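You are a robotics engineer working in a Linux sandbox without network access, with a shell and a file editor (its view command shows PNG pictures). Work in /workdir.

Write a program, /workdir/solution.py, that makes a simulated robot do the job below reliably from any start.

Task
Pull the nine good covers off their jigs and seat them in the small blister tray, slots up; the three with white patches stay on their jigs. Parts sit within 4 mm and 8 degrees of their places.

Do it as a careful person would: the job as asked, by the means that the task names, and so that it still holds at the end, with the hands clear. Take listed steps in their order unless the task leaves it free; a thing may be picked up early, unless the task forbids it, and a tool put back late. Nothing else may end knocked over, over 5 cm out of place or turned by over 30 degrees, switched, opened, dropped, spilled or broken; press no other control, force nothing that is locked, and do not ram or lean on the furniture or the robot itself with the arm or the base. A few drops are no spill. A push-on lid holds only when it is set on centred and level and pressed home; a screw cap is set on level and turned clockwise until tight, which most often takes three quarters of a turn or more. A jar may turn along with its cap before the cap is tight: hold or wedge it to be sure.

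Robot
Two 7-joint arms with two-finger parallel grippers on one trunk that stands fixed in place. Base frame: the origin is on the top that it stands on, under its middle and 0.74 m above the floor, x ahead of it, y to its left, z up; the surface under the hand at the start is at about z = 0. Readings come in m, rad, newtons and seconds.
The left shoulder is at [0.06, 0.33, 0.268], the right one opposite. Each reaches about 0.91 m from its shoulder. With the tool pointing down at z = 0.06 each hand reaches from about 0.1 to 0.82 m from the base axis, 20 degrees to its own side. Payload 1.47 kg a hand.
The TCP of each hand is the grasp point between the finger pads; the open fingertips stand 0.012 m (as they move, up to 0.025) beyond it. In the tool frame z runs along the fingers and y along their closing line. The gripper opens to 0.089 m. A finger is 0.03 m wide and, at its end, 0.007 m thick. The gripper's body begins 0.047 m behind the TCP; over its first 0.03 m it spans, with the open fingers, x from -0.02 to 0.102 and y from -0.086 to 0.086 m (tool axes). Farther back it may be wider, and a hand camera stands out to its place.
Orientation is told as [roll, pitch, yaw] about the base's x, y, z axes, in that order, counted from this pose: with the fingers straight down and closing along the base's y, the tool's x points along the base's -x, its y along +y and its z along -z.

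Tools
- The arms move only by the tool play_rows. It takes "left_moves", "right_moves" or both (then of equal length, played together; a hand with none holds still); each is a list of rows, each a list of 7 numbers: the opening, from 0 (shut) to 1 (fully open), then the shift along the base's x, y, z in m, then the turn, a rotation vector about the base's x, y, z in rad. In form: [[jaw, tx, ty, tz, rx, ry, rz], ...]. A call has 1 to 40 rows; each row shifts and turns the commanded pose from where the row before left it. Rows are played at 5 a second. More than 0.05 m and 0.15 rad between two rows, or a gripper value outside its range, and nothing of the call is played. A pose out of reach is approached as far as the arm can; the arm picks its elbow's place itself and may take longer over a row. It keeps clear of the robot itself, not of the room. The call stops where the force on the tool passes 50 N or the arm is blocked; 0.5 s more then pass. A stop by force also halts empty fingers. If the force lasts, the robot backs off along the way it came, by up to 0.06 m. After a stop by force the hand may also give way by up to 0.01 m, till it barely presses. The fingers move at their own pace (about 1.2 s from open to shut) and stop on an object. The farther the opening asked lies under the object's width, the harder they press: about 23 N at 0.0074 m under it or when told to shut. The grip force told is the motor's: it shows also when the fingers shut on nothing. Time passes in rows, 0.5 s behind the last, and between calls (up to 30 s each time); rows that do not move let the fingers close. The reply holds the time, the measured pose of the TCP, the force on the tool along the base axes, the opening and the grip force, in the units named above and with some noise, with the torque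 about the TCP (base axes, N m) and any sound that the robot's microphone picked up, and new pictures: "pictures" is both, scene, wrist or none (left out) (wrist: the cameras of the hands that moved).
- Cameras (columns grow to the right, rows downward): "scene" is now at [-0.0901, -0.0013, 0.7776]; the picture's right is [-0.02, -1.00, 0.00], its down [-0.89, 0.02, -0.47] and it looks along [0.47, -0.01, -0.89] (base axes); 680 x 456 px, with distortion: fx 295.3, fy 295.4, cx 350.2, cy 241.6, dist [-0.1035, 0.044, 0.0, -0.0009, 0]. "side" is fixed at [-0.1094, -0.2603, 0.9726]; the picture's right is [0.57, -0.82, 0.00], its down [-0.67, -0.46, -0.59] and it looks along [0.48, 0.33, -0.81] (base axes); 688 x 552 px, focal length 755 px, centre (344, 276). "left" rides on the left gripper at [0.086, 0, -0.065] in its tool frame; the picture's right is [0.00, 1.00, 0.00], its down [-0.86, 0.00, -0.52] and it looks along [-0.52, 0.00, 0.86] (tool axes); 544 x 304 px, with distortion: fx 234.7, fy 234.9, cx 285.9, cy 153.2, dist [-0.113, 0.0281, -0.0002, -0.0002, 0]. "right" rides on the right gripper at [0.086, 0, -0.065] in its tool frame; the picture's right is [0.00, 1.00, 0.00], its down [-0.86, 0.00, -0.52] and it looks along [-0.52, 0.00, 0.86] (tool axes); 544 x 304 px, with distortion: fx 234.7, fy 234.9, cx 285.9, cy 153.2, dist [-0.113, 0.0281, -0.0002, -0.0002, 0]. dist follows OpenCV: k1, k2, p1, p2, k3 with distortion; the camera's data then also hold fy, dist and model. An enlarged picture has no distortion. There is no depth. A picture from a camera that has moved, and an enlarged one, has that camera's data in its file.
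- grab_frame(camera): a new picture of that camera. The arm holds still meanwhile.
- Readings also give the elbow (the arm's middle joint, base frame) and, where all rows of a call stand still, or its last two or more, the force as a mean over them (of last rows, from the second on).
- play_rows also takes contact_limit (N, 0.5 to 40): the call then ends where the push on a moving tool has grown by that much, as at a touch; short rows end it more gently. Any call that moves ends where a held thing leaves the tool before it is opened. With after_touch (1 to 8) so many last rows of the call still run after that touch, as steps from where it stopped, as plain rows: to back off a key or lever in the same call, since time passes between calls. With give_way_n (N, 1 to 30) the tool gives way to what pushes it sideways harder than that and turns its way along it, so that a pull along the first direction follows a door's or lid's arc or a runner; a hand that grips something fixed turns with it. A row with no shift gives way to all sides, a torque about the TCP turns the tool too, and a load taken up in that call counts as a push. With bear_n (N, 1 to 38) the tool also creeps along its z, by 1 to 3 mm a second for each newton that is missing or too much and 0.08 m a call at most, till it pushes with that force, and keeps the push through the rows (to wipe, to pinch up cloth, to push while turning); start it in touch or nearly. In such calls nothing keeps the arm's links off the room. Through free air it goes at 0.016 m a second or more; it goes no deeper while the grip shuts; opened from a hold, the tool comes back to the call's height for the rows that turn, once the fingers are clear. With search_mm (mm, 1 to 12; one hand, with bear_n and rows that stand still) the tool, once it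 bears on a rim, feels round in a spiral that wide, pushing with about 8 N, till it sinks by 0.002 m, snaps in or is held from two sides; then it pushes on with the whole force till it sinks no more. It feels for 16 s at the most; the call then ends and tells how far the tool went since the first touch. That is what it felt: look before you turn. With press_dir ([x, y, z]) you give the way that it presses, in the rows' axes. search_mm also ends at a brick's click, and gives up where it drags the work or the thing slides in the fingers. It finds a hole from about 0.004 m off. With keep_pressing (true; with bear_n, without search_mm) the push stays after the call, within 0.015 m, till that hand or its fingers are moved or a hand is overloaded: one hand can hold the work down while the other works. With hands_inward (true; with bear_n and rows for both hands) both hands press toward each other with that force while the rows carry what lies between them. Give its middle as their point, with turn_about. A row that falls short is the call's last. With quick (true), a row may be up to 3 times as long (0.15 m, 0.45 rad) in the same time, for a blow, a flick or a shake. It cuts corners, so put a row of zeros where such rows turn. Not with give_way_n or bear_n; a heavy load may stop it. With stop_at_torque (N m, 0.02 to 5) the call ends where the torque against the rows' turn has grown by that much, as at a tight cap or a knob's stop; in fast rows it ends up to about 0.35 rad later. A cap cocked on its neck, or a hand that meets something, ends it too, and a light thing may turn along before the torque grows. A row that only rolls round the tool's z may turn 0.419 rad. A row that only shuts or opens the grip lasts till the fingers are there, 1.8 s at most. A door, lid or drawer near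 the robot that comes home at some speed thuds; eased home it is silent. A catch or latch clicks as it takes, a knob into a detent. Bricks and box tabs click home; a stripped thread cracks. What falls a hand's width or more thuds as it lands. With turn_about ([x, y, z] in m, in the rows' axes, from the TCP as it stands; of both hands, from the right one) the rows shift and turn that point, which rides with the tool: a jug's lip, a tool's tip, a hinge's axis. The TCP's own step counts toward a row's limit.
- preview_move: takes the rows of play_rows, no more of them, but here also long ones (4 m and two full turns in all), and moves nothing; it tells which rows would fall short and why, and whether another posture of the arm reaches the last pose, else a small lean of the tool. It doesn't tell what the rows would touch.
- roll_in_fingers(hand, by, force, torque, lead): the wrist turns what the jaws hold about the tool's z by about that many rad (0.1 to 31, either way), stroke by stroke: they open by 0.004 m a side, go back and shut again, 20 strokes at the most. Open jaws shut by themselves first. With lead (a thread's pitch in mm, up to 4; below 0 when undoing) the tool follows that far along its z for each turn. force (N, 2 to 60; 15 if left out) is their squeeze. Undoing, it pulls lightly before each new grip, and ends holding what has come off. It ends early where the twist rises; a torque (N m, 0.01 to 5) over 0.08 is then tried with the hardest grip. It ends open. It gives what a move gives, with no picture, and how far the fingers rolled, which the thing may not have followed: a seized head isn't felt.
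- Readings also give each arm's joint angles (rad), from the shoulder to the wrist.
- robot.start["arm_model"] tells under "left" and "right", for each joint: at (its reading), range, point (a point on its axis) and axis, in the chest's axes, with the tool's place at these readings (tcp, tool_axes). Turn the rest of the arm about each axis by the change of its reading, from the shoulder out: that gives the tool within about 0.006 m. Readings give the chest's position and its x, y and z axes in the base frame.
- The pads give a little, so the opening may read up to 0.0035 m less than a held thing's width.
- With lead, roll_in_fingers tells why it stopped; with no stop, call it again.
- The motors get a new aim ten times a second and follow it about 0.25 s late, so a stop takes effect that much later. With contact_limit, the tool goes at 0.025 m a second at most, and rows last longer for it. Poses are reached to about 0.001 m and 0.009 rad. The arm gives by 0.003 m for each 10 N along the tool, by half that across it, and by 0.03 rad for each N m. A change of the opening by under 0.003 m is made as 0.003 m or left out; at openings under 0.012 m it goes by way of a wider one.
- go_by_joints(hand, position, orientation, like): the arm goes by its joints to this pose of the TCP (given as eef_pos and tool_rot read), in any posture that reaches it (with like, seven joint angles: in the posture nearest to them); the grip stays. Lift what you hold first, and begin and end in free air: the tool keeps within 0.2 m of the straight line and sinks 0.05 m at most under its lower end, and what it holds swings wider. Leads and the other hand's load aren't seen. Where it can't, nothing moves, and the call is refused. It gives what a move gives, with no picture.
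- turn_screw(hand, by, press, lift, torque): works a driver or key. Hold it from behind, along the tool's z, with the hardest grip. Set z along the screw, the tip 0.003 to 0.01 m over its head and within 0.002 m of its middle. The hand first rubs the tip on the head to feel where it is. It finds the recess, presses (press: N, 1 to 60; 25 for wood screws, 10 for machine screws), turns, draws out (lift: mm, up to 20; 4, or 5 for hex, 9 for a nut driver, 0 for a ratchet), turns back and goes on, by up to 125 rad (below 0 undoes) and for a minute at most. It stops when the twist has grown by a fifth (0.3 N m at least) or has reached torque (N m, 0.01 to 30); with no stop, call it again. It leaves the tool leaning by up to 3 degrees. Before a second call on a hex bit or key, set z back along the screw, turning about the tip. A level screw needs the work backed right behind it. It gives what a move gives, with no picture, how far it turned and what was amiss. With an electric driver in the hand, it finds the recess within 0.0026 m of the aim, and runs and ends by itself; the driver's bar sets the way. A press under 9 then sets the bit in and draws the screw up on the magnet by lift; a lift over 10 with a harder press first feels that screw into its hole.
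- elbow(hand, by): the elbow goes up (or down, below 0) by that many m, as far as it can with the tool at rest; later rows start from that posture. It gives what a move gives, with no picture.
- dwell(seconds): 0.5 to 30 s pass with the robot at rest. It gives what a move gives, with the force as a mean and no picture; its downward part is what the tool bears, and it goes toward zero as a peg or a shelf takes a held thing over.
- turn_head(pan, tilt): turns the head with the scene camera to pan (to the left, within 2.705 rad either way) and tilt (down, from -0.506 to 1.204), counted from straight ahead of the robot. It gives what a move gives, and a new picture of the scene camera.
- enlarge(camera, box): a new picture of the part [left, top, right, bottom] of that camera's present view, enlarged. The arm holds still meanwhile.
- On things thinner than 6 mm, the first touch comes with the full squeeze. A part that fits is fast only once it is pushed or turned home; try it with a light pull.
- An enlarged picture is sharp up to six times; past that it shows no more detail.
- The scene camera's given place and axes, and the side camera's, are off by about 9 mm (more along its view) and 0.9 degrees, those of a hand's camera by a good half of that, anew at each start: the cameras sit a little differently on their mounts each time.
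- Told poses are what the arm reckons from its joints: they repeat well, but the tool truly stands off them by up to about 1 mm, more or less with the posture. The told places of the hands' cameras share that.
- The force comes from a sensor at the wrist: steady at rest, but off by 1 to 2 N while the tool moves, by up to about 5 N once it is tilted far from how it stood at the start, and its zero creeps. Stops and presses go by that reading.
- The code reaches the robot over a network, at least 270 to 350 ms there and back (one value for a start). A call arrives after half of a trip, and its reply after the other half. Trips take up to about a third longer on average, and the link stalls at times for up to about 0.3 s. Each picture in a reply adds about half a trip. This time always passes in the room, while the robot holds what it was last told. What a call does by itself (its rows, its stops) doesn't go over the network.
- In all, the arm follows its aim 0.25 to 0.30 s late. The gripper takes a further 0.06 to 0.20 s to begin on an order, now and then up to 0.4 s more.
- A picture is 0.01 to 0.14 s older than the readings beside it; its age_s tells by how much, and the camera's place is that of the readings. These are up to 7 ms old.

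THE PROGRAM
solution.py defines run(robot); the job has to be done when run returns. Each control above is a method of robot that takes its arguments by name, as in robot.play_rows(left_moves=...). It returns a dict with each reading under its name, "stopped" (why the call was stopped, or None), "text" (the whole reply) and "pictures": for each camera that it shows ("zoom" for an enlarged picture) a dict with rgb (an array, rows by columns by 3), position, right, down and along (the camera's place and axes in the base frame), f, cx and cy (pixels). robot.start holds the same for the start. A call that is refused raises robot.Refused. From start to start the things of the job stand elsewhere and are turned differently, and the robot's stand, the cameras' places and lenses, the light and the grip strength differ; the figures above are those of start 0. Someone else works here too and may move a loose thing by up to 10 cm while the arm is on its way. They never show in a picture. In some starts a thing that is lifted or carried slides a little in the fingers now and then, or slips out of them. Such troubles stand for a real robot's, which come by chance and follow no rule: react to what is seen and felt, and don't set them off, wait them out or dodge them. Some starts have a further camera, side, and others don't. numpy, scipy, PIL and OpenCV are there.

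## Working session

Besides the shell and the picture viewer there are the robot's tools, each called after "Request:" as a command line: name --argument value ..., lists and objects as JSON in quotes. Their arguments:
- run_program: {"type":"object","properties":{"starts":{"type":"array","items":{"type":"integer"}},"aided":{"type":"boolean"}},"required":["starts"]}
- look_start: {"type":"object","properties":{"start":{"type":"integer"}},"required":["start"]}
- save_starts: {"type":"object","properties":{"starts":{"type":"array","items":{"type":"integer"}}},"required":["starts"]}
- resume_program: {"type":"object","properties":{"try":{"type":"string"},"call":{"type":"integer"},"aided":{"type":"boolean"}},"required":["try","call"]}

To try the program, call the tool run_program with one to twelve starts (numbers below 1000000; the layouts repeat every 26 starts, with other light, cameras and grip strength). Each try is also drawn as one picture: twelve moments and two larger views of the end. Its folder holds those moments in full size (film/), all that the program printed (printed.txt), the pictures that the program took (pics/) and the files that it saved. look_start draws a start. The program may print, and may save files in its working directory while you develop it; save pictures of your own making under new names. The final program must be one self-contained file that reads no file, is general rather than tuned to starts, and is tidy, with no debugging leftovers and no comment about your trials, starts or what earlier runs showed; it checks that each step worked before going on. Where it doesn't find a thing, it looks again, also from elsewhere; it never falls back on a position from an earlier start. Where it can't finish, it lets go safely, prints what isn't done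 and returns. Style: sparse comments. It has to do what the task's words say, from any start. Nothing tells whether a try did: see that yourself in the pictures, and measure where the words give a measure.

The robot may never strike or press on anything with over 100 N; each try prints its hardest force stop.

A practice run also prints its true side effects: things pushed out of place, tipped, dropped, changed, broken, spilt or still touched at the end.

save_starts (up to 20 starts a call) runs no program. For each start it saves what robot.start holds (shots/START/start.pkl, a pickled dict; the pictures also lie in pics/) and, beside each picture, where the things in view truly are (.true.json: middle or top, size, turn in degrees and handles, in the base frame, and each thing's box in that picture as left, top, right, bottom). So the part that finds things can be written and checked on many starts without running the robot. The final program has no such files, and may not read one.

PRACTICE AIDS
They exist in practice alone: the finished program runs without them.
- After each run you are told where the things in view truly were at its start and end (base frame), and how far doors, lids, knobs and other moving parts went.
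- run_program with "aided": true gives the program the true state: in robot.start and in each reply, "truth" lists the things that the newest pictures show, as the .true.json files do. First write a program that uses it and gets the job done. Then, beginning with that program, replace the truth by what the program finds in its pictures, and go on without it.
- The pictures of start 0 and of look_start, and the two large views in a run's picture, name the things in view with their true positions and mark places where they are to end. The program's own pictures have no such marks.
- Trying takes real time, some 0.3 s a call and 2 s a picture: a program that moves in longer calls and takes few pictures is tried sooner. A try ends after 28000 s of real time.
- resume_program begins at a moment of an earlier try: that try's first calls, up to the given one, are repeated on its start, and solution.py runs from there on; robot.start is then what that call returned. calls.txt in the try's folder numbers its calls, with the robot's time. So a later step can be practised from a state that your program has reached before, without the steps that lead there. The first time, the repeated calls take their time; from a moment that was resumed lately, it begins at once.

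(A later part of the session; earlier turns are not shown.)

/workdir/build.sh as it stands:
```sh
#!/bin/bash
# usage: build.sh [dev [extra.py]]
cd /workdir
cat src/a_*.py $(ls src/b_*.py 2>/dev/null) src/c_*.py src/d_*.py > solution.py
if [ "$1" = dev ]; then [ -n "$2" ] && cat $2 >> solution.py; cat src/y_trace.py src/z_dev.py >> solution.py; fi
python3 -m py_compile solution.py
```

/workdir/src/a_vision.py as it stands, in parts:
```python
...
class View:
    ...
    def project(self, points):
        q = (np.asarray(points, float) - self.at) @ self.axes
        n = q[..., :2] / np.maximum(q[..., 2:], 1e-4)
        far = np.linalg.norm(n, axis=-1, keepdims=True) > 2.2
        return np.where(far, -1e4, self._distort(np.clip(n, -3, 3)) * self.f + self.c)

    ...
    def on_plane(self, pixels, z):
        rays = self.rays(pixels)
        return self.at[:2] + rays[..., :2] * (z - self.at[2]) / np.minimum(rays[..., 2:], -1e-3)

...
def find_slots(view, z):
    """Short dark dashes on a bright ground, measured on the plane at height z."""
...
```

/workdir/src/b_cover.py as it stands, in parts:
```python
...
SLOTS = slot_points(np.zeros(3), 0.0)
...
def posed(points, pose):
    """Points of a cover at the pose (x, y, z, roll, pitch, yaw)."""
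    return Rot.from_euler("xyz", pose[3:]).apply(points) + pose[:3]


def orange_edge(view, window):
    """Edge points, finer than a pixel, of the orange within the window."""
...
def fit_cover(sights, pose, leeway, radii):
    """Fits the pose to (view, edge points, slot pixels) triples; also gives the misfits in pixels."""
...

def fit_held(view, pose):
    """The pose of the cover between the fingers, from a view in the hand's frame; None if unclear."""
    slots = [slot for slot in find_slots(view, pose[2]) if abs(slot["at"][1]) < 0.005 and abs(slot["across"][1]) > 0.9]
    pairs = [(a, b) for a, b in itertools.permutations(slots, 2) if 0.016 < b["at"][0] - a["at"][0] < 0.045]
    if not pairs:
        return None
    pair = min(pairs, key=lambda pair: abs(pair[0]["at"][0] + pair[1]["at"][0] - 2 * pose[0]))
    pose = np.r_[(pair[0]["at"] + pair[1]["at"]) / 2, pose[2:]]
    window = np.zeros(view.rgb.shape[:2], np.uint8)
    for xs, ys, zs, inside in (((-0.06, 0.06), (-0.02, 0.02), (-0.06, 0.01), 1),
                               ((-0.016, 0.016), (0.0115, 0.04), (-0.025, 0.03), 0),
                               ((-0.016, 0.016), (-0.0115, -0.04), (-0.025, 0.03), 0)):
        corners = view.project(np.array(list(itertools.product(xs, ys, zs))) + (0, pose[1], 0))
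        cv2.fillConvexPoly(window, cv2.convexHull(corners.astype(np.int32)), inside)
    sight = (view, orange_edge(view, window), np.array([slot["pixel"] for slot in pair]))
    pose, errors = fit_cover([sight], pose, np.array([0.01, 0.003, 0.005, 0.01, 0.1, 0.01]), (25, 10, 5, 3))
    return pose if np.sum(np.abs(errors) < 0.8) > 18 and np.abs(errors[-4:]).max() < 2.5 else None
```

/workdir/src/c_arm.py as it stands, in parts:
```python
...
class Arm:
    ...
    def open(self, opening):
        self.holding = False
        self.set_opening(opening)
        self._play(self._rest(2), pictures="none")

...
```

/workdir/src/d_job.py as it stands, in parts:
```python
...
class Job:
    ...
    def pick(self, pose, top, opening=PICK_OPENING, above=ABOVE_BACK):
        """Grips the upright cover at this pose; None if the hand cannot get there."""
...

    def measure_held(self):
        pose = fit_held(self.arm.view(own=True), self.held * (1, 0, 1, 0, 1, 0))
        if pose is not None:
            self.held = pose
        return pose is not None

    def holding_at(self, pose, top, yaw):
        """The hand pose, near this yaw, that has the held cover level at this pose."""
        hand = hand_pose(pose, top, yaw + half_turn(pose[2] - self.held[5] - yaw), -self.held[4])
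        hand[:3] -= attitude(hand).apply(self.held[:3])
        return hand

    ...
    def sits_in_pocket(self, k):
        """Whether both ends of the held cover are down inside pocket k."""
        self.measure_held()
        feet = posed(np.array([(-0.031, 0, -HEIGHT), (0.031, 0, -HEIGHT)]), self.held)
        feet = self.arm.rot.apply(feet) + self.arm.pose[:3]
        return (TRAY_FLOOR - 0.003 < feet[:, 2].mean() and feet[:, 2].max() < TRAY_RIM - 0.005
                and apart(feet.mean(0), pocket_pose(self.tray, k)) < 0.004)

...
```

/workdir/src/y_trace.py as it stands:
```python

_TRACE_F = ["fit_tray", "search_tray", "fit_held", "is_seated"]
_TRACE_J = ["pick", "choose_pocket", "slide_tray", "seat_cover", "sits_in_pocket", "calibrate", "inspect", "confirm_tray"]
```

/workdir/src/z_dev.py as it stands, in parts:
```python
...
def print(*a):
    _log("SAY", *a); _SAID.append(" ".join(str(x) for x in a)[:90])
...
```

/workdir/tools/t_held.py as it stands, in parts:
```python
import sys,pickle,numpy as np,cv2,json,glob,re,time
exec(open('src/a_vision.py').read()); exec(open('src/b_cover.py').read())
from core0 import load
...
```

Request:
run_program --starts '[0,15,21]' --aided true

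```text
start 0: the program ran to its end; ended at 289 s after 152 calls; force stops 0; side effects: none; picture: runs/009_start0/film.png
truly, at the start (base frame, m): small blister tray middle [0.187, 0.054, 0.008], turned -80.0 degrees; good cover middle [0.38, 0.27, 0.124], turned -76.0 degrees; good cover middle [0.38, 0.094, 0.124], turned -85.0 degrees; good cover middle [0.38, 0.006, 0.124], turned -59.0 degrees; good cover middle [0.38, -0.17, 0.124], turned -117.0 degrees; good cover middle [0.46, 0.27, 0.124], turned -108.0 degrees; good cover middle [0.46, 0.182, 0.124], turned -82.0 degrees; good cover middle [0.46, 0.094, 0.124], turned -64.0 degrees; good cover middle [0.46, -0.082, 0.124], turned -120.0 degrees; good cover middle [0.46, -0.17, 0.124], turned -73.0 degrees; patchy cover middle [0.38, 0.182, 0.124], turned -112.0 degrees; patchy cover middle [0.38, -0.082, 0.124], turned -99.0 degrees; trial jig middle [0.46, 0.182, 0.086], turned -82.0 degrees; trial jig middle [0.38, 0.182, 0.086], turned -112.0 degrees; trial jig middle [0.38, -0.082, 0.086], turned -99.0 degrees; trial jig middle [0.46, 0.27, 0.086], turned -108.0 degrees
truly, at the end (base frame, m): small blister tray middle [0.187, 0.053, 0.008], turned -80.0 degrees; good cover middle [0.203, -0.026, 0.02], turned -80.0 degrees; good cover middle [0.244, -0.02, 0.02], turned -80.0 degrees; good cover middle [0.229, 0.06, 0.02], turned -80.0 degrees; good cover middle [0.189, 0.052, 0.02], turned -80.0 degrees; good cover middle [0.147, 0.045, 0.02], turned -80.0 degrees; good cover middle [0.174, 0.133, 0.02], turned -80.0 degrees; good cover middle [0.215, 0.14, 0.02], turned -80.0 degrees; good cover middle [0.161, -0.035, 0.02], turned -80.0 degrees; good cover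 middle [0.132, 0.124, 0.02], turned -80.0 degrees; patchy cover middle [0.46, 0.006, 0.124], turned -96.0 degrees; trial jig middle [0.38, 0.094, 0.086], turned -85.0 degrees; trial jig middle [0.38, 0.006, 0.086], turned -59.0 degrees; trial jig middle [0.46, 0.094, 0.086], turned -64.0 degrees; trial jig middle [0.46, 0.006, 0.086], turned -96.0 degrees; patchy cover middle [0.38, 0.182, 0.124], turned -112.0 degrees
9 of 9 covers are seated

start 15: the program ran to its end; ended at 292 s after 168 calls; force stops 0; side effects: none; picture: runs/009_start15/film.png
truly, at the start (base frame, m): small blister tray middle [0.268, 0.001, 0.008], turned -97.0 degrees; good cover middle [0.38, 0.27, 0.124], turned -76.0 degrees; good cover middle [0.38, 0.094, 0.124], turned -85.0 degrees; good cover middle [0.38, 0.006, 0.124], turned -59.0 degrees; good cover middle [0.38, -0.17, 0.124], turned -117.0 degrees; good cover middle [0.46, 0.27, 0.124], turned -108.0 degrees; good cover middle [0.46, 0.182, 0.124], turned -82.0 degrees; good cover middle [0.46, 0.094, 0.124], turned -64.0 degrees; good cover middle [0.46, -0.082, 0.124], turned -120.0 degrees; good cover middle [0.46, -0.17, 0.124], turned -73.0 degrees; trial jig middle [0.46, -0.17, 0.086], turned -73.0 degrees; trial jig middle [0.38, -0.17, 0.086], turned -117.0 degrees; patchy cover middle [0.38, 0.182, 0.124], turned -112.0 degrees; patchy cover middle [0.38, -0.082, 0.124], turned -99.0 degrees; trial jig middle [0.38, 0.094, 0.086], turned -85.0 degrees; trial jig middle [0.38, 0.182, 0.086], turned -112.0 degrees
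truly, at the end (base frame, m): small blister tray middle [0.231, 0.0, 0.008], turned -97.0 degrees; good cover middle [0.19, 0.004, 0.02], turned -97.0 degrees; good cover middle [0.264, -0.087, 0.02], turned -97.0 degrees; good cover middle [0.232, -0.001, 0.02], turned -97.0 degrees; good cover middle [0.273, -0.006, 0.02], turned -97.0 degrees; good cover middle [0.2, 0.085, 0.02], turned -97.0 degrees; good cover middle [0.181, -0.076, 0.02], turned -97.0 degrees; good cover middle [0.222, -0.081, 0.02], turned -97.0 degrees; good cover middle [0.283, 0.074, 0.02], turned -97.0 degrees; good cover middle [0.242, 0.079, 0.02], turned -97.0 degrees; patchy cover middle [0.46, 0.006, 0.124], turned -96.0 degrees; trial jig middle [0.46, 0.094, 0.086], turned -64.0 degrees; trial jig middle [0.38, 0.094, 0.086], turned -85.0 degrees; trial jig middle [0.38, 0.006, 0.086], turned -59.0 degrees; trial jig middle [0.46, 0.006, 0.086], turned -96.0 degrees; patchy cover middle [0.38, 0.182, 0.124], turned -112.0 degrees
9 of 9 covers are seated

start 21: the program ran to its end; ended at 343 s after 184 calls; force stops 0; side effects: none; picture: runs/009_start21/film.png
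truly, at the start (base frame, m): small blister tray middle [0.198, 0.177, 0.008], turned -169.0 degrees; good cover middle [0.38, 0.27, 0.124], turned -76.0 degrees; good cover middle [0.38, 0.094, 0.124], turned -85.0 degrees; good cover middle [0.38, 0.006, 0.124], turned -59.0 degrees; good cover middle [0.38, -0.17, 0.124], turned -117.0 degrees; good cover middle [0.46, 0.27, 0.124], turned -108.0 degrees; good cover middle [0.46, 0.182, 0.124], turned -82.0 degrees; good cover middle [0.46, 0.094, 0.124], turned -64.0 degrees; good cover middle [0.46, -0.082, 0.124], turned -120.0 degrees; good cover middle [0.46, -0.17, 0.124], turned -73.0 degrees; trial jig middle [0.38, 0.27, 0.086], turned -76.0 degrees; trial jig middle [0.46, 0.27, 0.086], turned -108.0 degrees; patchy cover middle [0.38, -0.082, 0.124], turned -99.0 degrees; patchy cover middle [0.38, 0.182, 0.124], turned -112.0 degrees; trial jig middle [0.38, -0.082, 0.086], turned -99.0 degrees; trial jig middle [0.38, 0.182, 0.086], turned -112.0 degrees
truly, at the end (base frame, m): small blister tray middle [0.196, 0.173, 0.008], turned -168.0 degrees; good cover middle [0.205, 0.131, 0.02], turned -168.0 degrees; good cover middle [0.197, 0.174, 0.02], turned -168.0 degrees; good cover middle [0.126, 0.114, 0.02], turned -168.0 degrees; good cover middle [0.188, 0.215, 0.02], turned -168.0 degrees; good cover middle [0.276, 0.189, 0.02], turned -168.0 degrees; good cover middle [0.117, 0.155, 0.02], turned -168.0 degrees; good cover middle [0.283, 0.148, 0.02], turned -168.0 degrees; good cover middle [0.108, 0.197, 0.02], turned -167.0 degrees; good cover middle [0.268, 0.231, 0.02], turned -168.0 degrees; patchy cover middle [0.46, 0.006, 0.124], turned -96.0 degrees; trial jig middle [0.46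, 0.006, 0.086], turned -96.0 degrees; trial jig middle [0.46, 0.094, 0.086], turned -64.0 degrees; trial jig middle [0.38, 0.006, 0.086], turned -59.0 degrees; trial jig middle [0.38, 0.094, 0.086], turned -85.0 degrees; patchy cover middle [0.38, -0.082, 0.124], turned -99.0 degrees
9 of 9 covers are seated
```

```bash
cd /workdir && cat > tools/ev.py <<'E'
import sys,re,glob
for d in sys.argv[1:]:
    L=open(d+'/log.txt').read().split('\n')
    F=[max(abs(float(x)) for x in re.search(r'F \[([^\]]*)\]',l).group(1).split(',')) for l in L if ' F [' in l]
    n=lambda p:sum(bool(re.search(p,l)) for l in L)
    print(d.split('/')[-1],'t',L[-2][:7],'maxF',max(F),'miss',n('sits_in_pocket.*False'),'unconf',n('confirm_tray.*False'),'noheld',n('fit_held.*None'),'pickF',n(r'^\S*\s*\S+ pick.*False'),'pickN',n(r' pick.*None'),'notseated',n('is_seated.*False'),'slide',n('slide_tray.*True'),'prevfail',n('preview'),'raised',n('RAISED'),'thud',n('thud'),'|',' / '.join(l[8:70] for l in L if 'SAY' in l and '9 of 9' not in l)[:300])
E
python3 tools/ev.py runs/009*; grep "fit_held" runs/009_start15/log.txt | cut -d'>' -f2 | head -18 | paste - - | cut -c1-160
```

```text
009_start0 t   288.9 maxF 2.0 miss 0 unconf 0 noheld 1 pickF 0 pickN 0 notseated 2 slide 0 prevfail 0 raised 0 thud 0 | 
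009_start15 t   291.8 maxF 2.5 miss 0 unconf 0 noheld 1 pickF 0 pickN 0 notseated 2 slide 1 prevfail 0 raised 0 thud 0 | 
009_start21 t   342.7 maxF 1.9 miss 0 unconf 0 noheld 2 pickF 0 pickN 0 notseated 4 slide 2 prevfail 0 raised 0 thud 0 | 
 [-0.0008  0.0004 -0.0052 -0.0011  0.0135 -0.0003]	 [ 0.0013  0.0004 -0.0068  0.0098 -0.0043  0.0003]
 [ 0.0004  0.0004 -0.0054  0.0069  0.0111  0.0065]	 [ 0.0025  0.0006 -0.007   0.0078 -0.0036  0.0094]
 [-0.001   0.0003 -0.0054  0.0211  0.0202 -0.0023]	 [-0.0009  0.0002 -0.0054  0.0265  0.0169 -0.0045]
 [ 0.0004  0.0004 -0.0054  0.0073  0.0131 -0.001 ]	 [-0.0005  0.0004 -0.0046  0.0182  0.0232 -0.002 ]
 [ 0.0001  0.0004 -0.004  -0.0062  0.0192  0.0023]	 None
 [ 0.0002  0.0004 -0.0044  0.0001  0.024   0.0075]	 [ 0.0024  0.0004 -0.0062  0.0164  0.0078  0.0004]
 [-0.0001  0.0003 -0.0056 -0.0012  0.0143  0.0023]	 [ 0.0015  0.0003 -0.0068  0.0071 -0.001  -0.0012]
 [ 0.0004  0.0003 -0.0052 -0.0008  0.0218  0.0066]	 [-0.0015  0.0003 -0.0037  0.0162  0.0345 -0.0006]
 [ 0.0003  0.0003 -0.0047  0.0073  0.0198  0.0056]	 [ 0.0001  0.0003 -0.0045  0.0156  0.0233  0.0026]
```

View /workdir/runs/009_start21/film.png

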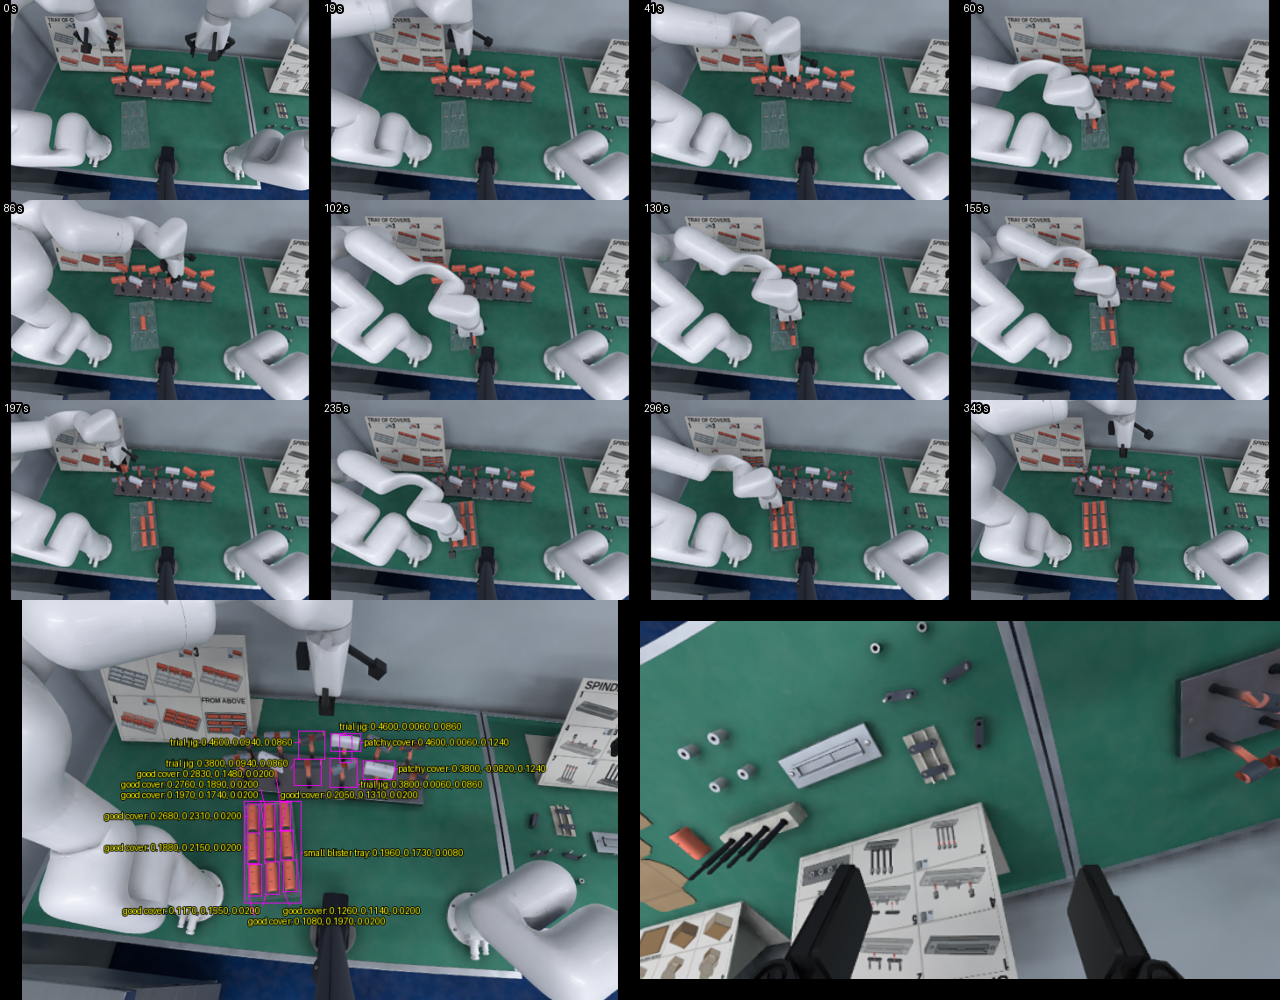

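```bash
cd /workdir && python3 - <<'E'
s=open('src/b_cover.py').read()
i=s.index("def fit_held")
s=s[:i]+'''def held_slots(view, pose):
    """Pixels of the held cover's two slots, in a view in the hand's frame."""
    slots = [slot for slot in find_slots(view, pose[2]) if abs(slot["at"][1]) < 0.005 and abs(slot["across"][1]) > 0.9]
    pairs = [(a, b) for a, b in itertools.permutations(slots, 2) if 0.016 < b["at"][0] - a["at"][0] < 0.045]
    pair = min(pairs, key=lambda pair: abs(pair[0]["at"][0] + pair[1]["at"][0] - 2 * pose[0]), default=None)
    return pair and np.array([slot["pixel"] for slot in pair])


def fit_held(view, slots, pose):
    """The pose of the cover between the fingers; None if the picture leaves it unclear."""
    pose = np.r_[view.on_plane(slots, pose[2]).mean(0), pose[2], 0, pose[4], 0]
    window = np.zeros(view.rgb.shape[:2], np.uint8)
    for xs, ys, zs, inside in (((-0.06, 0.06), (-0.02, 0.02), (-0.06, 0.01), 1),
                               ((-0.016, 0.016), (0.0115, 0.04), (-0.025, 0.03), 0),
                               ((-0.016, 0.016), (-0.0115, -0.04), (-0.025, 0.03), 0)):
        corners = view.project(np.array(list(itertools.product(xs, ys, zs))) + (0, pose[1], 0))
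        cv2.fillConvexPoly(window, cv2.convexHull(corners.astype(np.int32)), inside)
    leeway = np.array([0.01, 0.003, 0.005, 0.01, 0.1, 0.01])
    pose, errors = fit_cover([(view, orange_edge(view, window), slots)], pose, leeway, (25, 10, 5, 3))
    return pose if np.sum(np.abs(errors) < 0.8) > 18 and np.abs(errors[-4:]).max() < 3.5 else None
'''
open('src/b_cover.py','w').write(s)
s=open('src/d_job.py').read()
a=s.index("    def measure_held"); b=s.index("    def holding_at")
s=s[:a]+'''    def measure_held(self, only_if_moved=False):
        view = self.arm.view(own=True)
        slots = held_slots(view, self.held)
        if slots is None or only_if_moved and np.abs(view.project(posed(SLOTS, self.held)) - slots).max() < 1.5:
            return
        pose = fit_held(view, slots, self.held)
        if pose is not None:
            self.held = pose

'''+s[b:]
s=s.replace('''down inside pocket k."""
        self.measure_held()''','''down inside pocket k."""
        self.measure_held(only_if_moved=True)''')
open('src/d_job.py','w').write(s)
E
./build.sh dev
```

```text
(no output)
```

Request:
run_program --starts '[27,28,32,37,39,45,49,51,55,60,64,69]' --aided true

```text
start 27: the program ran to its end; ended at 296 s after 159 calls; force stops 0; side effects: none; picture: runs/010_start27/film.png
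truly, at the start (base frame, m): small blister tray middle [0.216, 0.071, 0.008], turned -72.0 degrees; good cover middle [0.38, 0.27, 0.124], turned -76.0 degrees; good cover middle [0.38, 0.094, 0.124], turned -85.0 degrees; good cover middle [0.38, 0.006, 0.124], turned -59.0 degrees; good cover middle [0.38, -0.17, 0.124], turned -117.0 degrees; good cover middle [0.46, 0.27, 0.124], turned -108.0 degrees; good cover middle [0.46, 0.182, 0.124], turned -82.0 degrees; good cover middle [0.46, 0.094, 0.124], turned -64.0 degrees; good cover middle [0.46, -0.082, 0.124], turned -120.0 degrees; good cover middle [0.46, -0.17, 0.124], turned -73.0 degrees; trial jig middle [0.46, -0.17, 0.086], turned -73.0 degrees; trial jig middle [0.38, -0.17, 0.086], turned -117.0 degrees; patchy cover middle [0.38, -0.082, 0.124], turned -99.0 degrees; trial jig middle [0.46, -0.082, 0.086], turned -120.0 degrees; trial jig middle [0.38, -0.082, 0.086], turned -99.0 degrees; patchy cover middle [0.46, 0.006, 0.124], turned -96.0 degrees
truly, at the end (base frame, m): small blister tray middle [0.216, 0.07, 0.008], turned -72.0 degrees; good cover middle [0.242, -0.007, 0.02], turned -73.0 degrees; good cover middle [0.282, 0.005, 0.02], turned -73.0 degrees; good cover middle [0.257, 0.082, 0.02], turned -73.0 degrees; good cover middle [0.201, -0.021, 0.02], turned -73.0 degrees; good cover middle [0.177, 0.056, 0.02], turned -72.0 degrees; good cover middle [0.218, 0.07, 0.02], turned -72.0 degrees; good cover middle [0.232, 0.159, 0.02], turned -73.0 degrees; good cover middle [0.192, 0.148, 0.02], turned -72.0 degrees; good cover middle [0.152, 0.134, 0.02], turned -72.0 degrees; patchy cover middle [0.46, 0.006, 0.124], turned -96.0 degrees; trial jig middle [0.38, 0.006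, 0.086], turned -59.0 degrees; trial jig middle [0.46, 0.006, 0.086], turned -96.0 degrees; trial jig middle [0.38, 0.094, 0.086], turned -85.0 degrees; trial jig middle [0.46, 0.094, 0.086], turned -64.0 degrees; patchy cover middle [0.38, -0.082, 0.124], turned -99.0 degrees
9 of 9 covers are seated

start 28: the program ran to its end; ended at 284 s after 161 calls; force stops 0; side effects: none; picture: runs/010_start28/film.png
truly, at the start (base frame, m): small blister tray middle [0.265, -0.026, 0.008], turned 94.0 degrees; good cover middle [0.38, 0.27, 0.124], turned -76.0 degrees; good cover middle [0.38, 0.094, 0.124], turned -85.0 degrees; good cover middle [0.38, 0.006, 0.124], turned -59.0 degrees; good cover middle [0.38, -0.17, 0.124], turned -117.0 degrees; good cover middle [0.46, 0.27, 0.124], turned -108.0 degrees; good cover middle [0.46, 0.182, 0.124], turned -82.0 degrees; good cover middle [0.46, 0.094, 0.124], turned -64.0 degrees; good cover middle [0.46, -0.082, 0.124], turned -120.0 degrees; good cover middle [0.46, -0.17, 0.124], turned -73.0 degrees; patchy cover middle [0.38, 0.182, 0.124], turned -112.0 degrees; trial jig middle [0.38, 0.182, 0.086], turned -112.0 degrees; trial jig middle [0.38, 0.094, 0.086], turned -85.0 degrees; trial jig middle [0.46, 0.182, 0.086], turned -82.0 degrees; trial jig middle [0.46, 0.094, 0.086], turned -64.0 degrees; trial jig middle [0.38, 0.27, 0.086], turned -76.0 degrees
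truly, at the end (base frame, m): small blister tray middle [0.232, -0.028, 0.008], turned 94.0 degrees; good cover middle [0.19, -0.032, 0.02], turned -86.0 degrees; good cover middle [0.28, -0.107, 0.02], turned -86.0 degrees; good cover middle [0.233, -0.027, 0.02], turned -86.0 degrees; good cover middle [0.274, -0.026, 0.02], turned -87.0 degrees; good cover middle [0.185, 0.049, 0.02], turned -87.0 degrees; good cover middle [0.196, -0.112, 0.02], turned -86.0 degrees; good cover middle [0.238, -0.11, 0.02], turned -86.0 degrees; good cover middle [0.269, 0.054, 0.02], turned -86.0 degrees; good cover middle [0.227, 0.052, 0.02], turned -86.0 degrees; patchy cover middle [0.46, 0.006, 0.124], turned -96.0 degrees; trial jig middle [0.46, 0.094, 0.086], turned -64.0 degrees; trial jig middle [0.38, 0.094, 0.086], turned -85.0 degrees; trial jig middle [0.46, 0.006, 0.086], turned -96.0 degrees; trial jig middle [0.38, 0.006, 0.086], turned -59.0 degrees; patchy cover middle [0.38, 0.182, 0.124], turned -112.0 degrees
9 of 9 covers are seated

start 32: the program ran to its end; ended at 616 s after 528 calls; force stops 0; side effects: none; picture: runs/010_start32/film.png
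truly, at the start (base frame, m): small blister tray middle [0.192, -0.12, 0.008], turned -108.0 degrees; good cover middle [0.33, 0.07, 0.124], turned -76.0 degrees; good cover middle [0.33, -0.106, 0.124], turned -85.0 degrees; good cover middle [0.33, -0.194, 0.124], turned -59.0 degrees; good cover middle [0.33, -0.37, 0.124], turned -117.0 degrees; good cover middle [0.41, 0.07, 0.124], turned -108.0 degrees; good cover middle [0.41, -0.018, 0.124], turned -82.0 degrees; good cover middle [0.41, -0.106, 0.124], turned -64.0 degrees; good cover middle [0.41, -0.282, 0.124], turned -120.0 degrees; good cover middle [0.41, -0.37, 0.124], turned -73.0 degrees; patchy cover middle [0.33, -0.018, 0.124], turned -112.0 degrees; trial jig middle [0.41, -0.106, 0.086], turned -64.0 degrees; trial jig middle [0.41, -0.018, 0.086], turned -82.0 degrees; trial jig middle [0.33, -0.106, 0.086], turned -85.0 degrees; trial jig middle [0.33, -0.018, 0.086], turned -112.0 degrees; patchy cover middle [0.41, -0.194, 0.124], turned -96.0 degrees
truly, at the end (base frame, m): small blister tray middle [0.165, -0.03, 0.008], turned -107.0 degrees; good cover middle [0.206, -0.044, 0.02], turned -107.0 degrees; good cover middle [0.182, -0.12, 0.02], turned 73.0 degrees; good cover middle [0.23, 0.034, 0.02], turned -107.0 degrees; good cover middle [0.148, 0.059, 0.02], turned -107.0 degrees; good cover middle [0.188, 0.048, 0.02], turned -107.0 degrees; good cover middle [0.142, -0.107, 0.02], turned 73.0 degrees; good cover middle [0.102, -0.095, 0.02], turned 73.0 degrees; good cover middle [0.164, -0.029, 0.02], turned -107.0 degrees; good cover middle [0.41, -0.37, 0.124], turned -73.0 degrees; patchy cover middle [0.41, -0.194, 0.124], turned -96.0 degrees; trial jig middle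 [0.33, -0.194, 0.086], turned -59.0 degrees; trial jig middle [0.41, -0.194, 0.086], turned -96.0 degrees; trial jig middle [0.33, -0.106, 0.086], turned -85.0 degrees; trial jig middle [0.41, -0.106, 0.086], turned -64.0 degrees; patchy cover middle [0.33, -0.282, 0.124], turned -99.0 degrees
8 of 9 covers are seated

start 37: the program ran to its end; ended at 324 s after 189 calls; force stops 0; side effects: none; picture: runs/010_start37/film.png
truly, at the start (base frame, m): small blister tray middle [0.196, -0.072, 0.008], turned -81.0 degrees; good cover middle [0.33, 0.12, 0.124], turned -76.0 degrees; good cover middle [0.33, -0.056, 0.124], turned -85.0 degrees; good cover middle [0.33, -0.144, 0.124], turned -59.0 degrees; good cover middle [0.33, -0.32, 0.124], turned -117.0 degrees; good cover middle [0.41, 0.12, 0.124], turned -108.0 degrees; good cover middle [0.41, 0.032, 0.124], turned -82.0 degrees; good cover middle [0.41, -0.056, 0.124], turned -64.0 degrees; good cover middle [0.41, -0.232, 0.124], turned -120.0 degrees; good cover middle [0.41, -0.32, 0.124], turned -73.0 degrees; trial jig middle [0.41, 0.032, 0.086], turned -82.0 degrees; trial jig middle [0.41, -0.056, 0.086], turned -64.0 degrees; trial jig middle [0.41, 0.12, 0.086], turned -108.0 degrees; patchy cover middle [0.33, 0.032, 0.124], turned -112.0 degrees; trial jig middle [0.33, 0.032, 0.086], turned -112.0 degrees; patchy cover middle [0.33, -0.232, 0.124], turned -99.0 degrees
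truly, at the end (base frame, m): small blister tray middle [0.197, -0.07, 0.008], turned -81.0 degrees; good cover middle [0.252, -0.143, 0.02], turned -81.0 degrees; good cover middle [0.33, -0.056, 0.124], turned -85.0 degrees; good cover middle [0.198, -0.071, 0.02], turned -81.0 degrees; good cover middle [0.169, -0.156, 0.02], turned -81.0 degrees; good cover middle [0.21, -0.149, 0.02], turned -81.0 degrees; good cover middle [0.226, 0.016, 0.02], turned -81.0 degrees; good cover middle [0.239, -0.063, 0.02], turned -81.0 degrees; good cover middle [0.184, 0.009, 0.02], turned -81.0 degrees; good cover middle [0.155, -0.076, 0.02], turned -81.0 degrees; patchy cover middle [0.41, -0.144, 0.124], turned -96.0 degrees; trial jig middle [0.33, -0.144, 0.086], turned -59.0 degrees; trial jig middle [0.33, -0.056, 0.086], turned -85.0 degrees; trial jig middle [0.41, -0.144, 0.086], turned -96.0 degrees; trial jig middle [0.41, -0.056, 0.086], turned -64.0 degrees; patchy cover middle [0.33, -0.232, 0.124], turned -99.0 degrees
LOOSE [ 0.33  -0.056] | 8 of 9 covers are seated

start 39: the program ran to its end; ended at 288 s after 151 calls; force stops 0; side effects: none; picture: runs/010_start39/film.png
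truly, at the start (base frame, m): small blister tray middle [0.164, -0.005, 0.008], turned -76.0 degrees; good cover middle [0.38, 0.27, 0.124], turned -76.0 degrees; good cover middle [0.38, 0.094, 0.124], turned -85.0 degrees; good cover middle [0.38, 0.006, 0.124], turned -59.0 degrees; good cover middle [0.38, -0.17, 0.124], turned -117.0 degrees; good cover middle [0.46, 0.27, 0.124], turned -108.0 degrees; good cover middle [0.46, 0.182, 0.124], turned -82.0 degrees; good cover middle [0.46, 0.094, 0.124], turned -64.0 degrees; good cover middle [0.46, -0.082, 0.124], turned -120.0 degrees; good cover middle [0.46, -0.17, 0.124], turned -73.0 degrees; patchy cover middle [0.38, 0.182, 0.124], turned -112.0 degrees; trial jig middle [0.38, 0.182, 0.086], turned -112.0 degrees; patchy cover middle [0.38, -0.082, 0.124], turned -99.0 degrees; trial jig middle [0.38, 0.27, 0.086], turned -76.0 degrees; trial jig middle [0.38, -0.17, 0.086], turned -117.0 degrees; trial jig middle [0.38, 0.094, 0.086], turned -85.0 degrees
truly, at the end (base frame, m): small blister tray middle [0.165, -0.007, 0.008], turned -76.0 degrees; good cover middle [0.145, -0.097, 0.02], turned -77.0 degrees; good cover middle [0.207, 0.002, 0.02], turned -76.0 degrees; good cover middle [0.227, -0.076, 0.02], turned -76.0 degrees; good cover middle [0.188, 0.081, 0.02], turned -76.0 degrees; good cover middle [0.106, 0.061, 0.02], turned -76.0 degrees; good cover middle [0.125, -0.018, 0.02], turned -76.0 degrees; good cover middle [0.167, -0.008, 0.02], turned -76.0 degrees; good cover middle [0.186, -0.086, 0.02], turned -76.0 degrees; good cover middle [0.147, 0.071, 0.02], turned -76.0 degrees; patchy cover middle [0.46, 0.006, 0.124], turned -96.0 degrees; trial jig middle [0.38,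 0.094, 0.086], turned -85.0 degrees; trial jig middle [0.38, 0.006, 0.086], turned -59.0 degrees; trial jig middle [0.46, 0.094, 0.086], turned -64.0 degrees; trial jig middle [0.46, 0.006, 0.086], turned -96.0 degrees; patchy cover middle [0.38, 0.182, 0.124], turned -112.0 degrees
9 of 9 covers are seated

start 45: the program ran to its end; ended at 61 s after 102 calls; force stops 0; side effects: none; picture: runs/010_start45/film.png
truly, at the start (base frame, m): small blister tray middle [0.178, -0.131, 0.008], turned -83.0 degrees; good cover middle [0.33, 0.07, 0.124], turned -76.0 degrees; good cover middle [0.33, -0.106, 0.124], turned -85.0 degrees; good cover middle [0.33, -0.194, 0.124], turned -59.0 degrees; good cover middle [0.33, -0.37, 0.124], turned -117.0 degrees; good cover middle [0.41, 0.07, 0.124], turned -108.0 degrees; good cover middle [0.41, -0.018, 0.124], turned -82.0 degrees; good cover middle [0.41, -0.106, 0.124], turned -64.0 degrees; good cover middle [0.41, -0.282, 0.124], turned -120.0 degrees; good cover middle [0.41, -0.37, 0.124], turned -73.0 degrees; patchy cover middle [0.33, -0.018, 0.124], turned -112.0 degrees; trial jig middle [0.41, -0.018, 0.086], turned -82.0 degrees; trial jig middle [0.41, -0.106, 0.086], turned -64.0 degrees; trial jig middle [0.33, -0.018, 0.086], turned -112.0 degrees; trial jig middle [0.33, -0.106, 0.086], turned -85.0 degrees; patchy cover middle [0.41, -0.194, 0.124], turned -96.0 degrees
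truly, at the end (base frame, m): small blister tray middle [0.178, -0.131, 0.008], turned -83.0 degrees; good cover middle [0.33, 0.07, 0.124], turned -76.0 degrees; good cover middle [0.33, -0.106, 0.124], turned -85.0 degrees; good cover middle [0.33, -0.194, 0.124], turned -59.0 degrees; good cover middle [0.33, -0.37, 0.124], turned -117.0 degrees; good cover middle [0.41, 0.07, 0.124], turned -108.0 degrees; good cover middle [0.41, -0.018, 0.124], turned -82.0 degrees; good cover middle [0.41, -0.106, 0.124], turned -64.0 degrees; good cover middle [0.41, -0.282, 0.124], turned -120.0 degrees; good cover middle [0.41, -0.37, 0.124], turned -73.0 degrees; trial jig middle [0.41, -0.37, 0.086], turned -73.0 degrees; trial jig middle [0.33, -0.37, 0.086], turned -117.0 degrees; patchy cover middle [0.33, -0.282, 0.124], turned -99.0 degrees; trial jig middle [0.41, -0.282, 0.086], turned -120.0 degrees; trial jig middle [0.33, -0.282, 0.086], turned -99.0 degrees; patchy cover middle [0.41, -0.194, 0.124], turned -96.0 degrees
Stopped: the tray was not found | 0 of 9 covers are seated

start 49: the program ran to its end; ended at 227 s after 139 calls; force stops 0; side effects: ul cover is still touched; picture: runs/010_start49/film.png
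truly, at the start (base frame, m): small blister tray middle [0.237, -0.147, 0.008], turned 90.0 degrees; good cover middle [0.33, 0.17, 0.124], turned -76.0 degrees; good cover middle [0.33, -0.006, 0.124], turned -85.0 degrees; good cover middle [0.33, -0.094, 0.124], turned -59.0 degrees; good cover middle [0.33, -0.27, 0.124], turned -117.0 degrees; good cover middle [0.41, 0.17, 0.124], turned -108.0 degrees; good cover middle [0.41, 0.082, 0.124], turned -82.0 degrees; good cover middle [0.41, -0.006, 0.124], turned -64.0 degrees; good cover middle [0.41, -0.182, 0.124], turned -120.0 degrees; good cover middle [0.41, -0.27, 0.124], turned -73.0 degrees; trial jig middle [0.33, -0.27, 0.086], turned -117.0 degrees; trial jig middle [0.41, -0.27, 0.086], turned -73.0 degrees; patchy cover middle [0.33, -0.182, 0.124], turned -99.0 degrees; trial jig middle [0.33, -0.182, 0.086], turned -99.0 degrees; trial jig middle [0.41, -0.182, 0.086], turned -120.0 degrees; trial jig middle [0.41, -0.006, 0.086], turned -64.0 degrees
truly, at the end (base frame, m): small blister tray middle [0.16, -0.055, 0.008], turned 89.0 degrees; good cover middle [0.162, -0.134, 0.036], turned -91.0 degrees; good cover middle [0.201, -0.136, 0.02], turned -91.0 degrees; good cover middle [0.159, -0.054, 0.02], turned -91.0 degrees; good cover middle [0.202, -0.055, 0.02], turned -91.0 degrees; good cover middle [0.41, 0.17, 0.124], turned -108.0 degrees; good cover middle [0.41, 0.082, 0.124], turned -82.0 degrees; good cover middle [0.205, 0.025, 0.02], turned -91.0 degrees; good cover middle [0.163, 0.026, 0.02], turned -91.0 degrees; good cover middle [0.41, -0.27, 0.124], turned -73.0 degrees; trial jig middle [0.33, -0.094, 0.086], turned -59.0 degrees; trial jig middle [0.33, -0.182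, 0.086], turned -99.0 degrees; patchy cover middle [0.33, -0.182, 0.124], turned -99.0 degrees; trial jig middle [0.33, -0.006, 0.086], turned -85.0 degrees; trial jig middle [0.33, -0.27, 0.086], turned -117.0 degrees; trial jig middle [0.41, -0.094, 0.086], turned -96.0 degrees
the right hand fell short of its aim | Stopped: no pocket can be reached | 5 of 9 covers are seated

start 51: the program ran to its end; ended at 346 s after 211 calls; force stops 0; side effects: ul cover is still touched; picture: runs/010_start51/film.png
truly, at the start (base frame, m): small blister tray middle [0.192, 0.171, 0.008], turned -105.0 degrees; good cover middle [0.389, 0.134, 0.124], turned -121.0 degrees; good cover middle [0.264, 0.01, 0.124], turned -130.0 degrees; good cover middle [0.202, -0.052, 0.124], turned -104.0 degrees; good cover middle [0.078, -0.177, 0.124], turned -162.0 degrees; good cover middle [0.445, 0.078, 0.124], turned -153.0 degrees; good cover middle [0.383, 0.016, 0.124], turned -127.0 degrees; good cover middle [0.321, -0.047, 0.124], turned -109.0 degrees; good cover middle [0.197, -0.171, 0.124], turned -165.0 degrees; good cover middle [0.134, -0.233, 0.124], turned -118.0 degrees; patchy cover middle [0.259, -0.109, 0.124], turned -141.0 degrees; trial jig middle [0.389, 0.134, 0.086], turned -121.0 degrees; patchy cover middle [0.327, 0.072, 0.124], turned -157.0 degrees; trial jig middle [0.259, -0.109, 0.086], turned -141.0 degrees; trial jig middle [0.327, 0.072, 0.086], turned -157.0 degrees; trial jig middle [0.321, -0.047, 0.086], turned -109.0 degrees
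truly, at the end (base frame, m): small blister tray middle [0.277, 0.33, 0.008], turned -105.0 degrees; good cover middle [0.297, 0.242, 0.02], turned -105.0 degrees; good cover middle [0.276, 0.332, 0.02], turned -105.0 degrees; good cover middle [0.257, 0.252, 0.02], turned -105.0 degrees; good cover middle [0.235, 0.342, 0.02], turned -105.0 degrees; good cover middle [0.445, 0.078, 0.124], turned -153.0 degrees; good cover middle [0.383, 0.016, 0.124], turned -127.0 degrees; good cover middle [0.319, 0.32, 0.02], turned -105.0 degrees; good cover middle [0.217, 0.264, 0.02], turned -105.0 degrees; good cover middle [0.261, -0.05, 0.28], turned -90.0 degrees; patchy cover middle [0.259, -0.109, 0.124], turned -141.0 degrees; trial jig middle [0.202, -0.052, 0.086], turned -104.0 degrees; trial jig middle [0.264, 0.01, 0.086], turned -130.0 degrees; trial jig middle [0.259, -0.109, 0.086], turned -141.0 degrees; trial jig middle [0.321, -0.047, 0.086], turned -109.0 degrees; patchy cover middle [0.327, 0.072, 0.124], turned -157.0 degrees
LOOSE [0.446 0.078] | LOOSE [0.384 0.016] | the right hand fell short of its aim | Stopped: no pocket can be reached | 6 of 9 covers are seated

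start 55: the program ran to its end; ended at 299 s after 164 calls; force stops 0; side effects: none; picture: runs/010_start55/film.png
truly, at the start (base frame, m): small blister tray middle [0.23, 0.117, 0.008], turned 61.0 degrees; good cover middle [0.38, 0.27, 0.124], turned -76.0 degrees; good cover middle [0.38, 0.094, 0.124], turned -85.0 degrees; good cover middle [0.38, 0.006, 0.124], turned -59.0 degrees; good cover middle [0.38, -0.17, 0.124], turned -117.0 degrees; good cover middle [0.46, 0.27, 0.124], turned -108.0 degrees; good cover middle [0.46, 0.182, 0.124], turned -82.0 degrees; good cover middle [0.46, 0.094, 0.124], turned -64.0 degrees; good cover middle [0.46, -0.082, 0.124], turned -120.0 degrees; good cover middle [0.46, -0.17, 0.124], turned -73.0 degrees; patchy cover middle [0.38, 0.182, 0.124], turned -112.0 degrees; trial jig middle [0.38, 0.182, 0.086], turned -112.0 degrees; trial jig middle [0.46, 0.182, 0.086], turned -82.0 degrees; trial jig middle [0.38, 0.27, 0.086], turned -76.0 degrees; trial jig middle [0.46, 0.27, 0.086], turned -108.0 degrees; trial jig middle [0.38, 0.094, 0.086], turned -85.0 degrees
truly, at the end (base frame, m): small blister tray middle [0.201, 0.109, 0.008], turned 61.0 degrees; good cover middle [0.237, 0.088, 0.02], turned -120.0 degrees; good cover middle [0.201, 0.108, 0.02], turned -119.0 degrees; good cover middle [0.198, 0.016, 0.02], turned -119.0 degrees; good cover middle [0.165, 0.128, 0.02], turned -119.0 degrees; good cover middle [0.242, 0.179, 0.02], turned -119.0 degrees; good cover middle [0.162, 0.037, 0.02], turned -119.0 degrees; good cover middle [0.278, 0.158, 0.02], turned -119.0 degrees; good cover middle [0.125, 0.058, 0.02], turned -119.0 degrees; good cover middle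 [0.204, 0.199, 0.02], turned -120.0 degrees; patchy cover middle [0.46, 0.006, 0.124], turned -96.0 degrees; trial jig middle [0.46, 0.006, 0.086], turned -96.0 degrees; trial jig middle [0.38, 0.006, 0.086], turned -59.0 degrees; trial jig middle [0.46, 0.094, 0.086], turned -64.0 degrees; trial jig middle [0.38, 0.094, 0.086], turned -85.0 degrees; patchy cover middle [0.38, -0.082, 0.124], turned -99.0 degrees
9 of 9 covers are seated

start 60: the program ran to its end; ended at 290 s after 165 calls; force stops 0; side effects: none; picture: runs/010_start60/film.png
truly, at the start (base frame, m): small blister tray middle [0.19, 0.006, 0.008], turned -102.0 degrees; good cover middle [0.33, 0.22, 0.124], turned -76.0 degrees; good cover middle [0.33, 0.044, 0.124], turned -85.0 degrees; good cover middle [0.33, -0.044, 0.124], turned -59.0 degrees; good cover middle [0.33, -0.22, 0.124], turned -117.0 degrees; good cover middle [0.41, 0.22, 0.124], turned -108.0 degrees; good cover middle [0.41, 0.132, 0.124], turned -82.0 degrees; good cover middle [0.41, 0.044, 0.124], turned -64.0 degrees; good cover middle [0.41, -0.132, 0.124], turned -120.0 degrees; good cover middle [0.41, -0.22, 0.124], turned -73.0 degrees; trial jig middle [0.41, -0.22, 0.086], turned -73.0 degrees; trial jig middle [0.41, -0.132, 0.086], turned -120.0 degrees; patchy cover middle [0.33, -0.132, 0.124], turned -99.0 degrees; patchy cover middle [0.33, 0.132, 0.124], turned -112.0 degrees; trial jig middle [0.33, -0.22, 0.086], turned -117.0 degrees; trial jig middle [0.33, -0.132, 0.086], turned -99.0 degrees
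truly, at the end (base frame, m): small blister tray middle [0.174, 0.005, 0.008], turned -103.0 degrees; good cover middle [0.234, 0.074, 0.02], turned -103.0 degrees; good cover middle [0.175, 0.004, 0.02], turned -103.0 degrees; good cover middle [0.198, -0.084, 0.02], turned -103.0 degrees; good cover middle [0.116, -0.065, 0.02], turned -103.0 degrees; good cover middle [0.134, 0.014, 0.02], turned -103.0 degrees; good cover middle [0.157, -0.074, 0.02], turned -103.0 degrees; good cover middle [0.215, -0.004, 0.02], turned -103.0 degrees; good cover middle [0.193, 0.083, 0.02], turned -103.0 degrees; good cover middle [0.151, 0.092, 0.02], turned -103.0 degrees; patchy cover middle [0.41, -0.044, 0.124], turned -96.0 degrees; trial jig middle [0.33, -0.044, 0.086], turned -59.0 degrees; trial jig middle [0.33, 0.044, 0.086], turned -85.0 degrees; trial jig middle [0.41, -0.044, 0.086], turned -96.0 degrees; trial jig middle [0.41, 0.044, 0.086], turned -64.0 degrees; patchy cover middle [0.33, -0.132, 0.124], turned -99.0 degrees
9 of 9 covers are seated

start 64: the program ran to its end; ended at 354 s after 187 calls; force stops 0; side effects: none; picture: runs/010_start64/film.png
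truly, at the start (base frame, m): small blister tray middle [0.262, 0.073, 0.008], turned -92.0 degrees; good cover middle [0.38, 0.27, 0.124], turned -76.0 degrees; good cover middle [0.38, 0.094, 0.124], turned -85.0 degrees; good cover middle [0.38, 0.006, 0.124], turned -59.0 degrees; good cover middle [0.38, -0.17, 0.124], turned -117.0 degrees; good cover middle [0.46, 0.27, 0.124], turned -108.0 degrees; good cover middle [0.46, 0.182, 0.124], turned -82.0 degrees; good cover middle [0.46, 0.094, 0.124], turned -64.0 degrees; good cover middle [0.46, -0.082, 0.124], turned -120.0 degrees; good cover middle [0.46, -0.17, 0.124], turned -73.0 degrees; patchy cover middle [0.38, -0.082, 0.124], turned -99.0 degrees; trial jig middle [0.38, -0.17, 0.086], turned -117.0 degrees; patchy cover middle [0.38, 0.182, 0.124], turned -112.0 degrees; trial jig middle [0.38, -0.082, 0.086], turned -99.0 degrees; trial jig middle [0.38, 0.182, 0.086], turned -112.0 degrees; trial jig middle [0.46, -0.17, 0.086], turned -73.0 degrees
truly, at the end (base frame, m): small blister tray middle [0.23, 0.072, 0.008], turned -93.0 degrees; good cover middle [0.278, 0.15, 0.02], turned -93.0 degrees; good cover middle [0.231, 0.071, 0.02], turned -93.0 degrees; good cover middle [0.268, -0.012, 0.02], turned -93.0 degrees; good cover middle [0.184, -0.007, 0.02], turned -94.0 degrees; good cover middle [0.189, 0.073, 0.02], turned -93.0 degrees; good cover middle [0.226, -0.01, 0.02], turned -94.0 degrees; good cover middle [0.273, 0.069, 0.02], turned -94.0 degrees; good cover middle [0.236, 0.152, 0.02], turned -93.0 degrees; good cover middle [0.193, 0.155, 0.02], turned -94.0 degrees; patchy cover middle [0.46, 0.006, 0.124], turned -96.0 degrees; trial jig middle [0.38, 0.094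, 0.086], turned -85.0 degrees; trial jig middle [0.46, 0.094, 0.086], turned -64.0 degrees; trial jig middle [0.38, 0.006, 0.086], turned -59.0 degrees; trial jig middle [0.46, 0.006, 0.086], turned -96.0 degrees; patchy cover middle [0.38, 0.182, 0.124], turned -112.0 degrees
9 of 9 covers are seated

start 69: the program ran to its end; ended at 287 s after 156 calls; force stops 0; side effects: none; picture: runs/010_start69/film.png
truly, at the start (base frame, m): small blister tray middle [0.212, -0.094, 0.008], turned 48.0 degrees; good cover middle [0.38, 0.27, 0.124], turned -76.0 degrees; good cover middle [0.38, 0.094, 0.124], turned -85.0 degrees; good cover middle [0.38, 0.006, 0.124], turned -59.0 degrees; good cover middle [0.38, -0.17, 0.124], turned -117.0 degrees; good cover middle [0.46, 0.27, 0.124], turned -108.0 degrees; good cover middle [0.46, 0.182, 0.124], turned -82.0 degrees; good cover middle [0.46, 0.094, 0.124], turned -64.0 degrees; good cover middle [0.46, -0.082, 0.124], turned -120.0 degrees; good cover middle [0.46, -0.17, 0.124], turned -73.0 degrees; trial jig middle [0.38, -0.17, 0.086], turned -117.0 degrees; trial jig middle [0.46, -0.17, 0.086], turned -73.0 degrees; patchy cover middle [0.38, 0.182, 0.124], turned -112.0 degrees; patchy cover middle [0.38, -0.082, 0.124], turned -99.0 degrees; trial jig middle [0.38, 0.182, 0.086], turned -112.0 degrees; trial jig middle [0.38, 0.094, 0.086], turned -85.0 degrees
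truly, at the end (base frame, m): small blister tray middle [0.213, -0.095, 0.008], turned 48.0 degrees; good cover middle [0.181, -0.067, 0.02], turned -132.0 degrees; good cover middle [0.159, -0.157, 0.02], turned -132.0 degrees; good cover middle [0.244, -0.124, 0.02], turned -132.0 degrees; good cover middle [0.19, -0.184, 0.02], turned -132.0 degrees; good cover middle [0.236, -0.007, 0.02], turned -131.0 degrees; good cover middle [0.128, -0.128, 0.02], turned -132.0 degrees; good cover middle [0.268, -0.035, 0.02], turned -132.0 degrees; good cover middle [0.299, -0.063, 0.02], turned -132.0 degrees; good cover middle [0.212, -0.096, 0.02], turned -132.0 degrees; patchy cover middle [0.46, 0.006, 0.124], turned -96.0 degrees; trial jig middle [0.38, 0.006, 0.086], turned -59.0 degrees; trial jig middle [0.46, 0.006, 0.086], turned -96.0 degrees; trial jig middle [0.38, 0.094, 0.086], turned -85.0 degrees; trial jig middle [0.46, 0.094, 0.086], turned -64.0 degrees; patchy cover middle [0.38, -0.082, 0.124], turned -99.0 degrees
9 of 9 covers are seated
```

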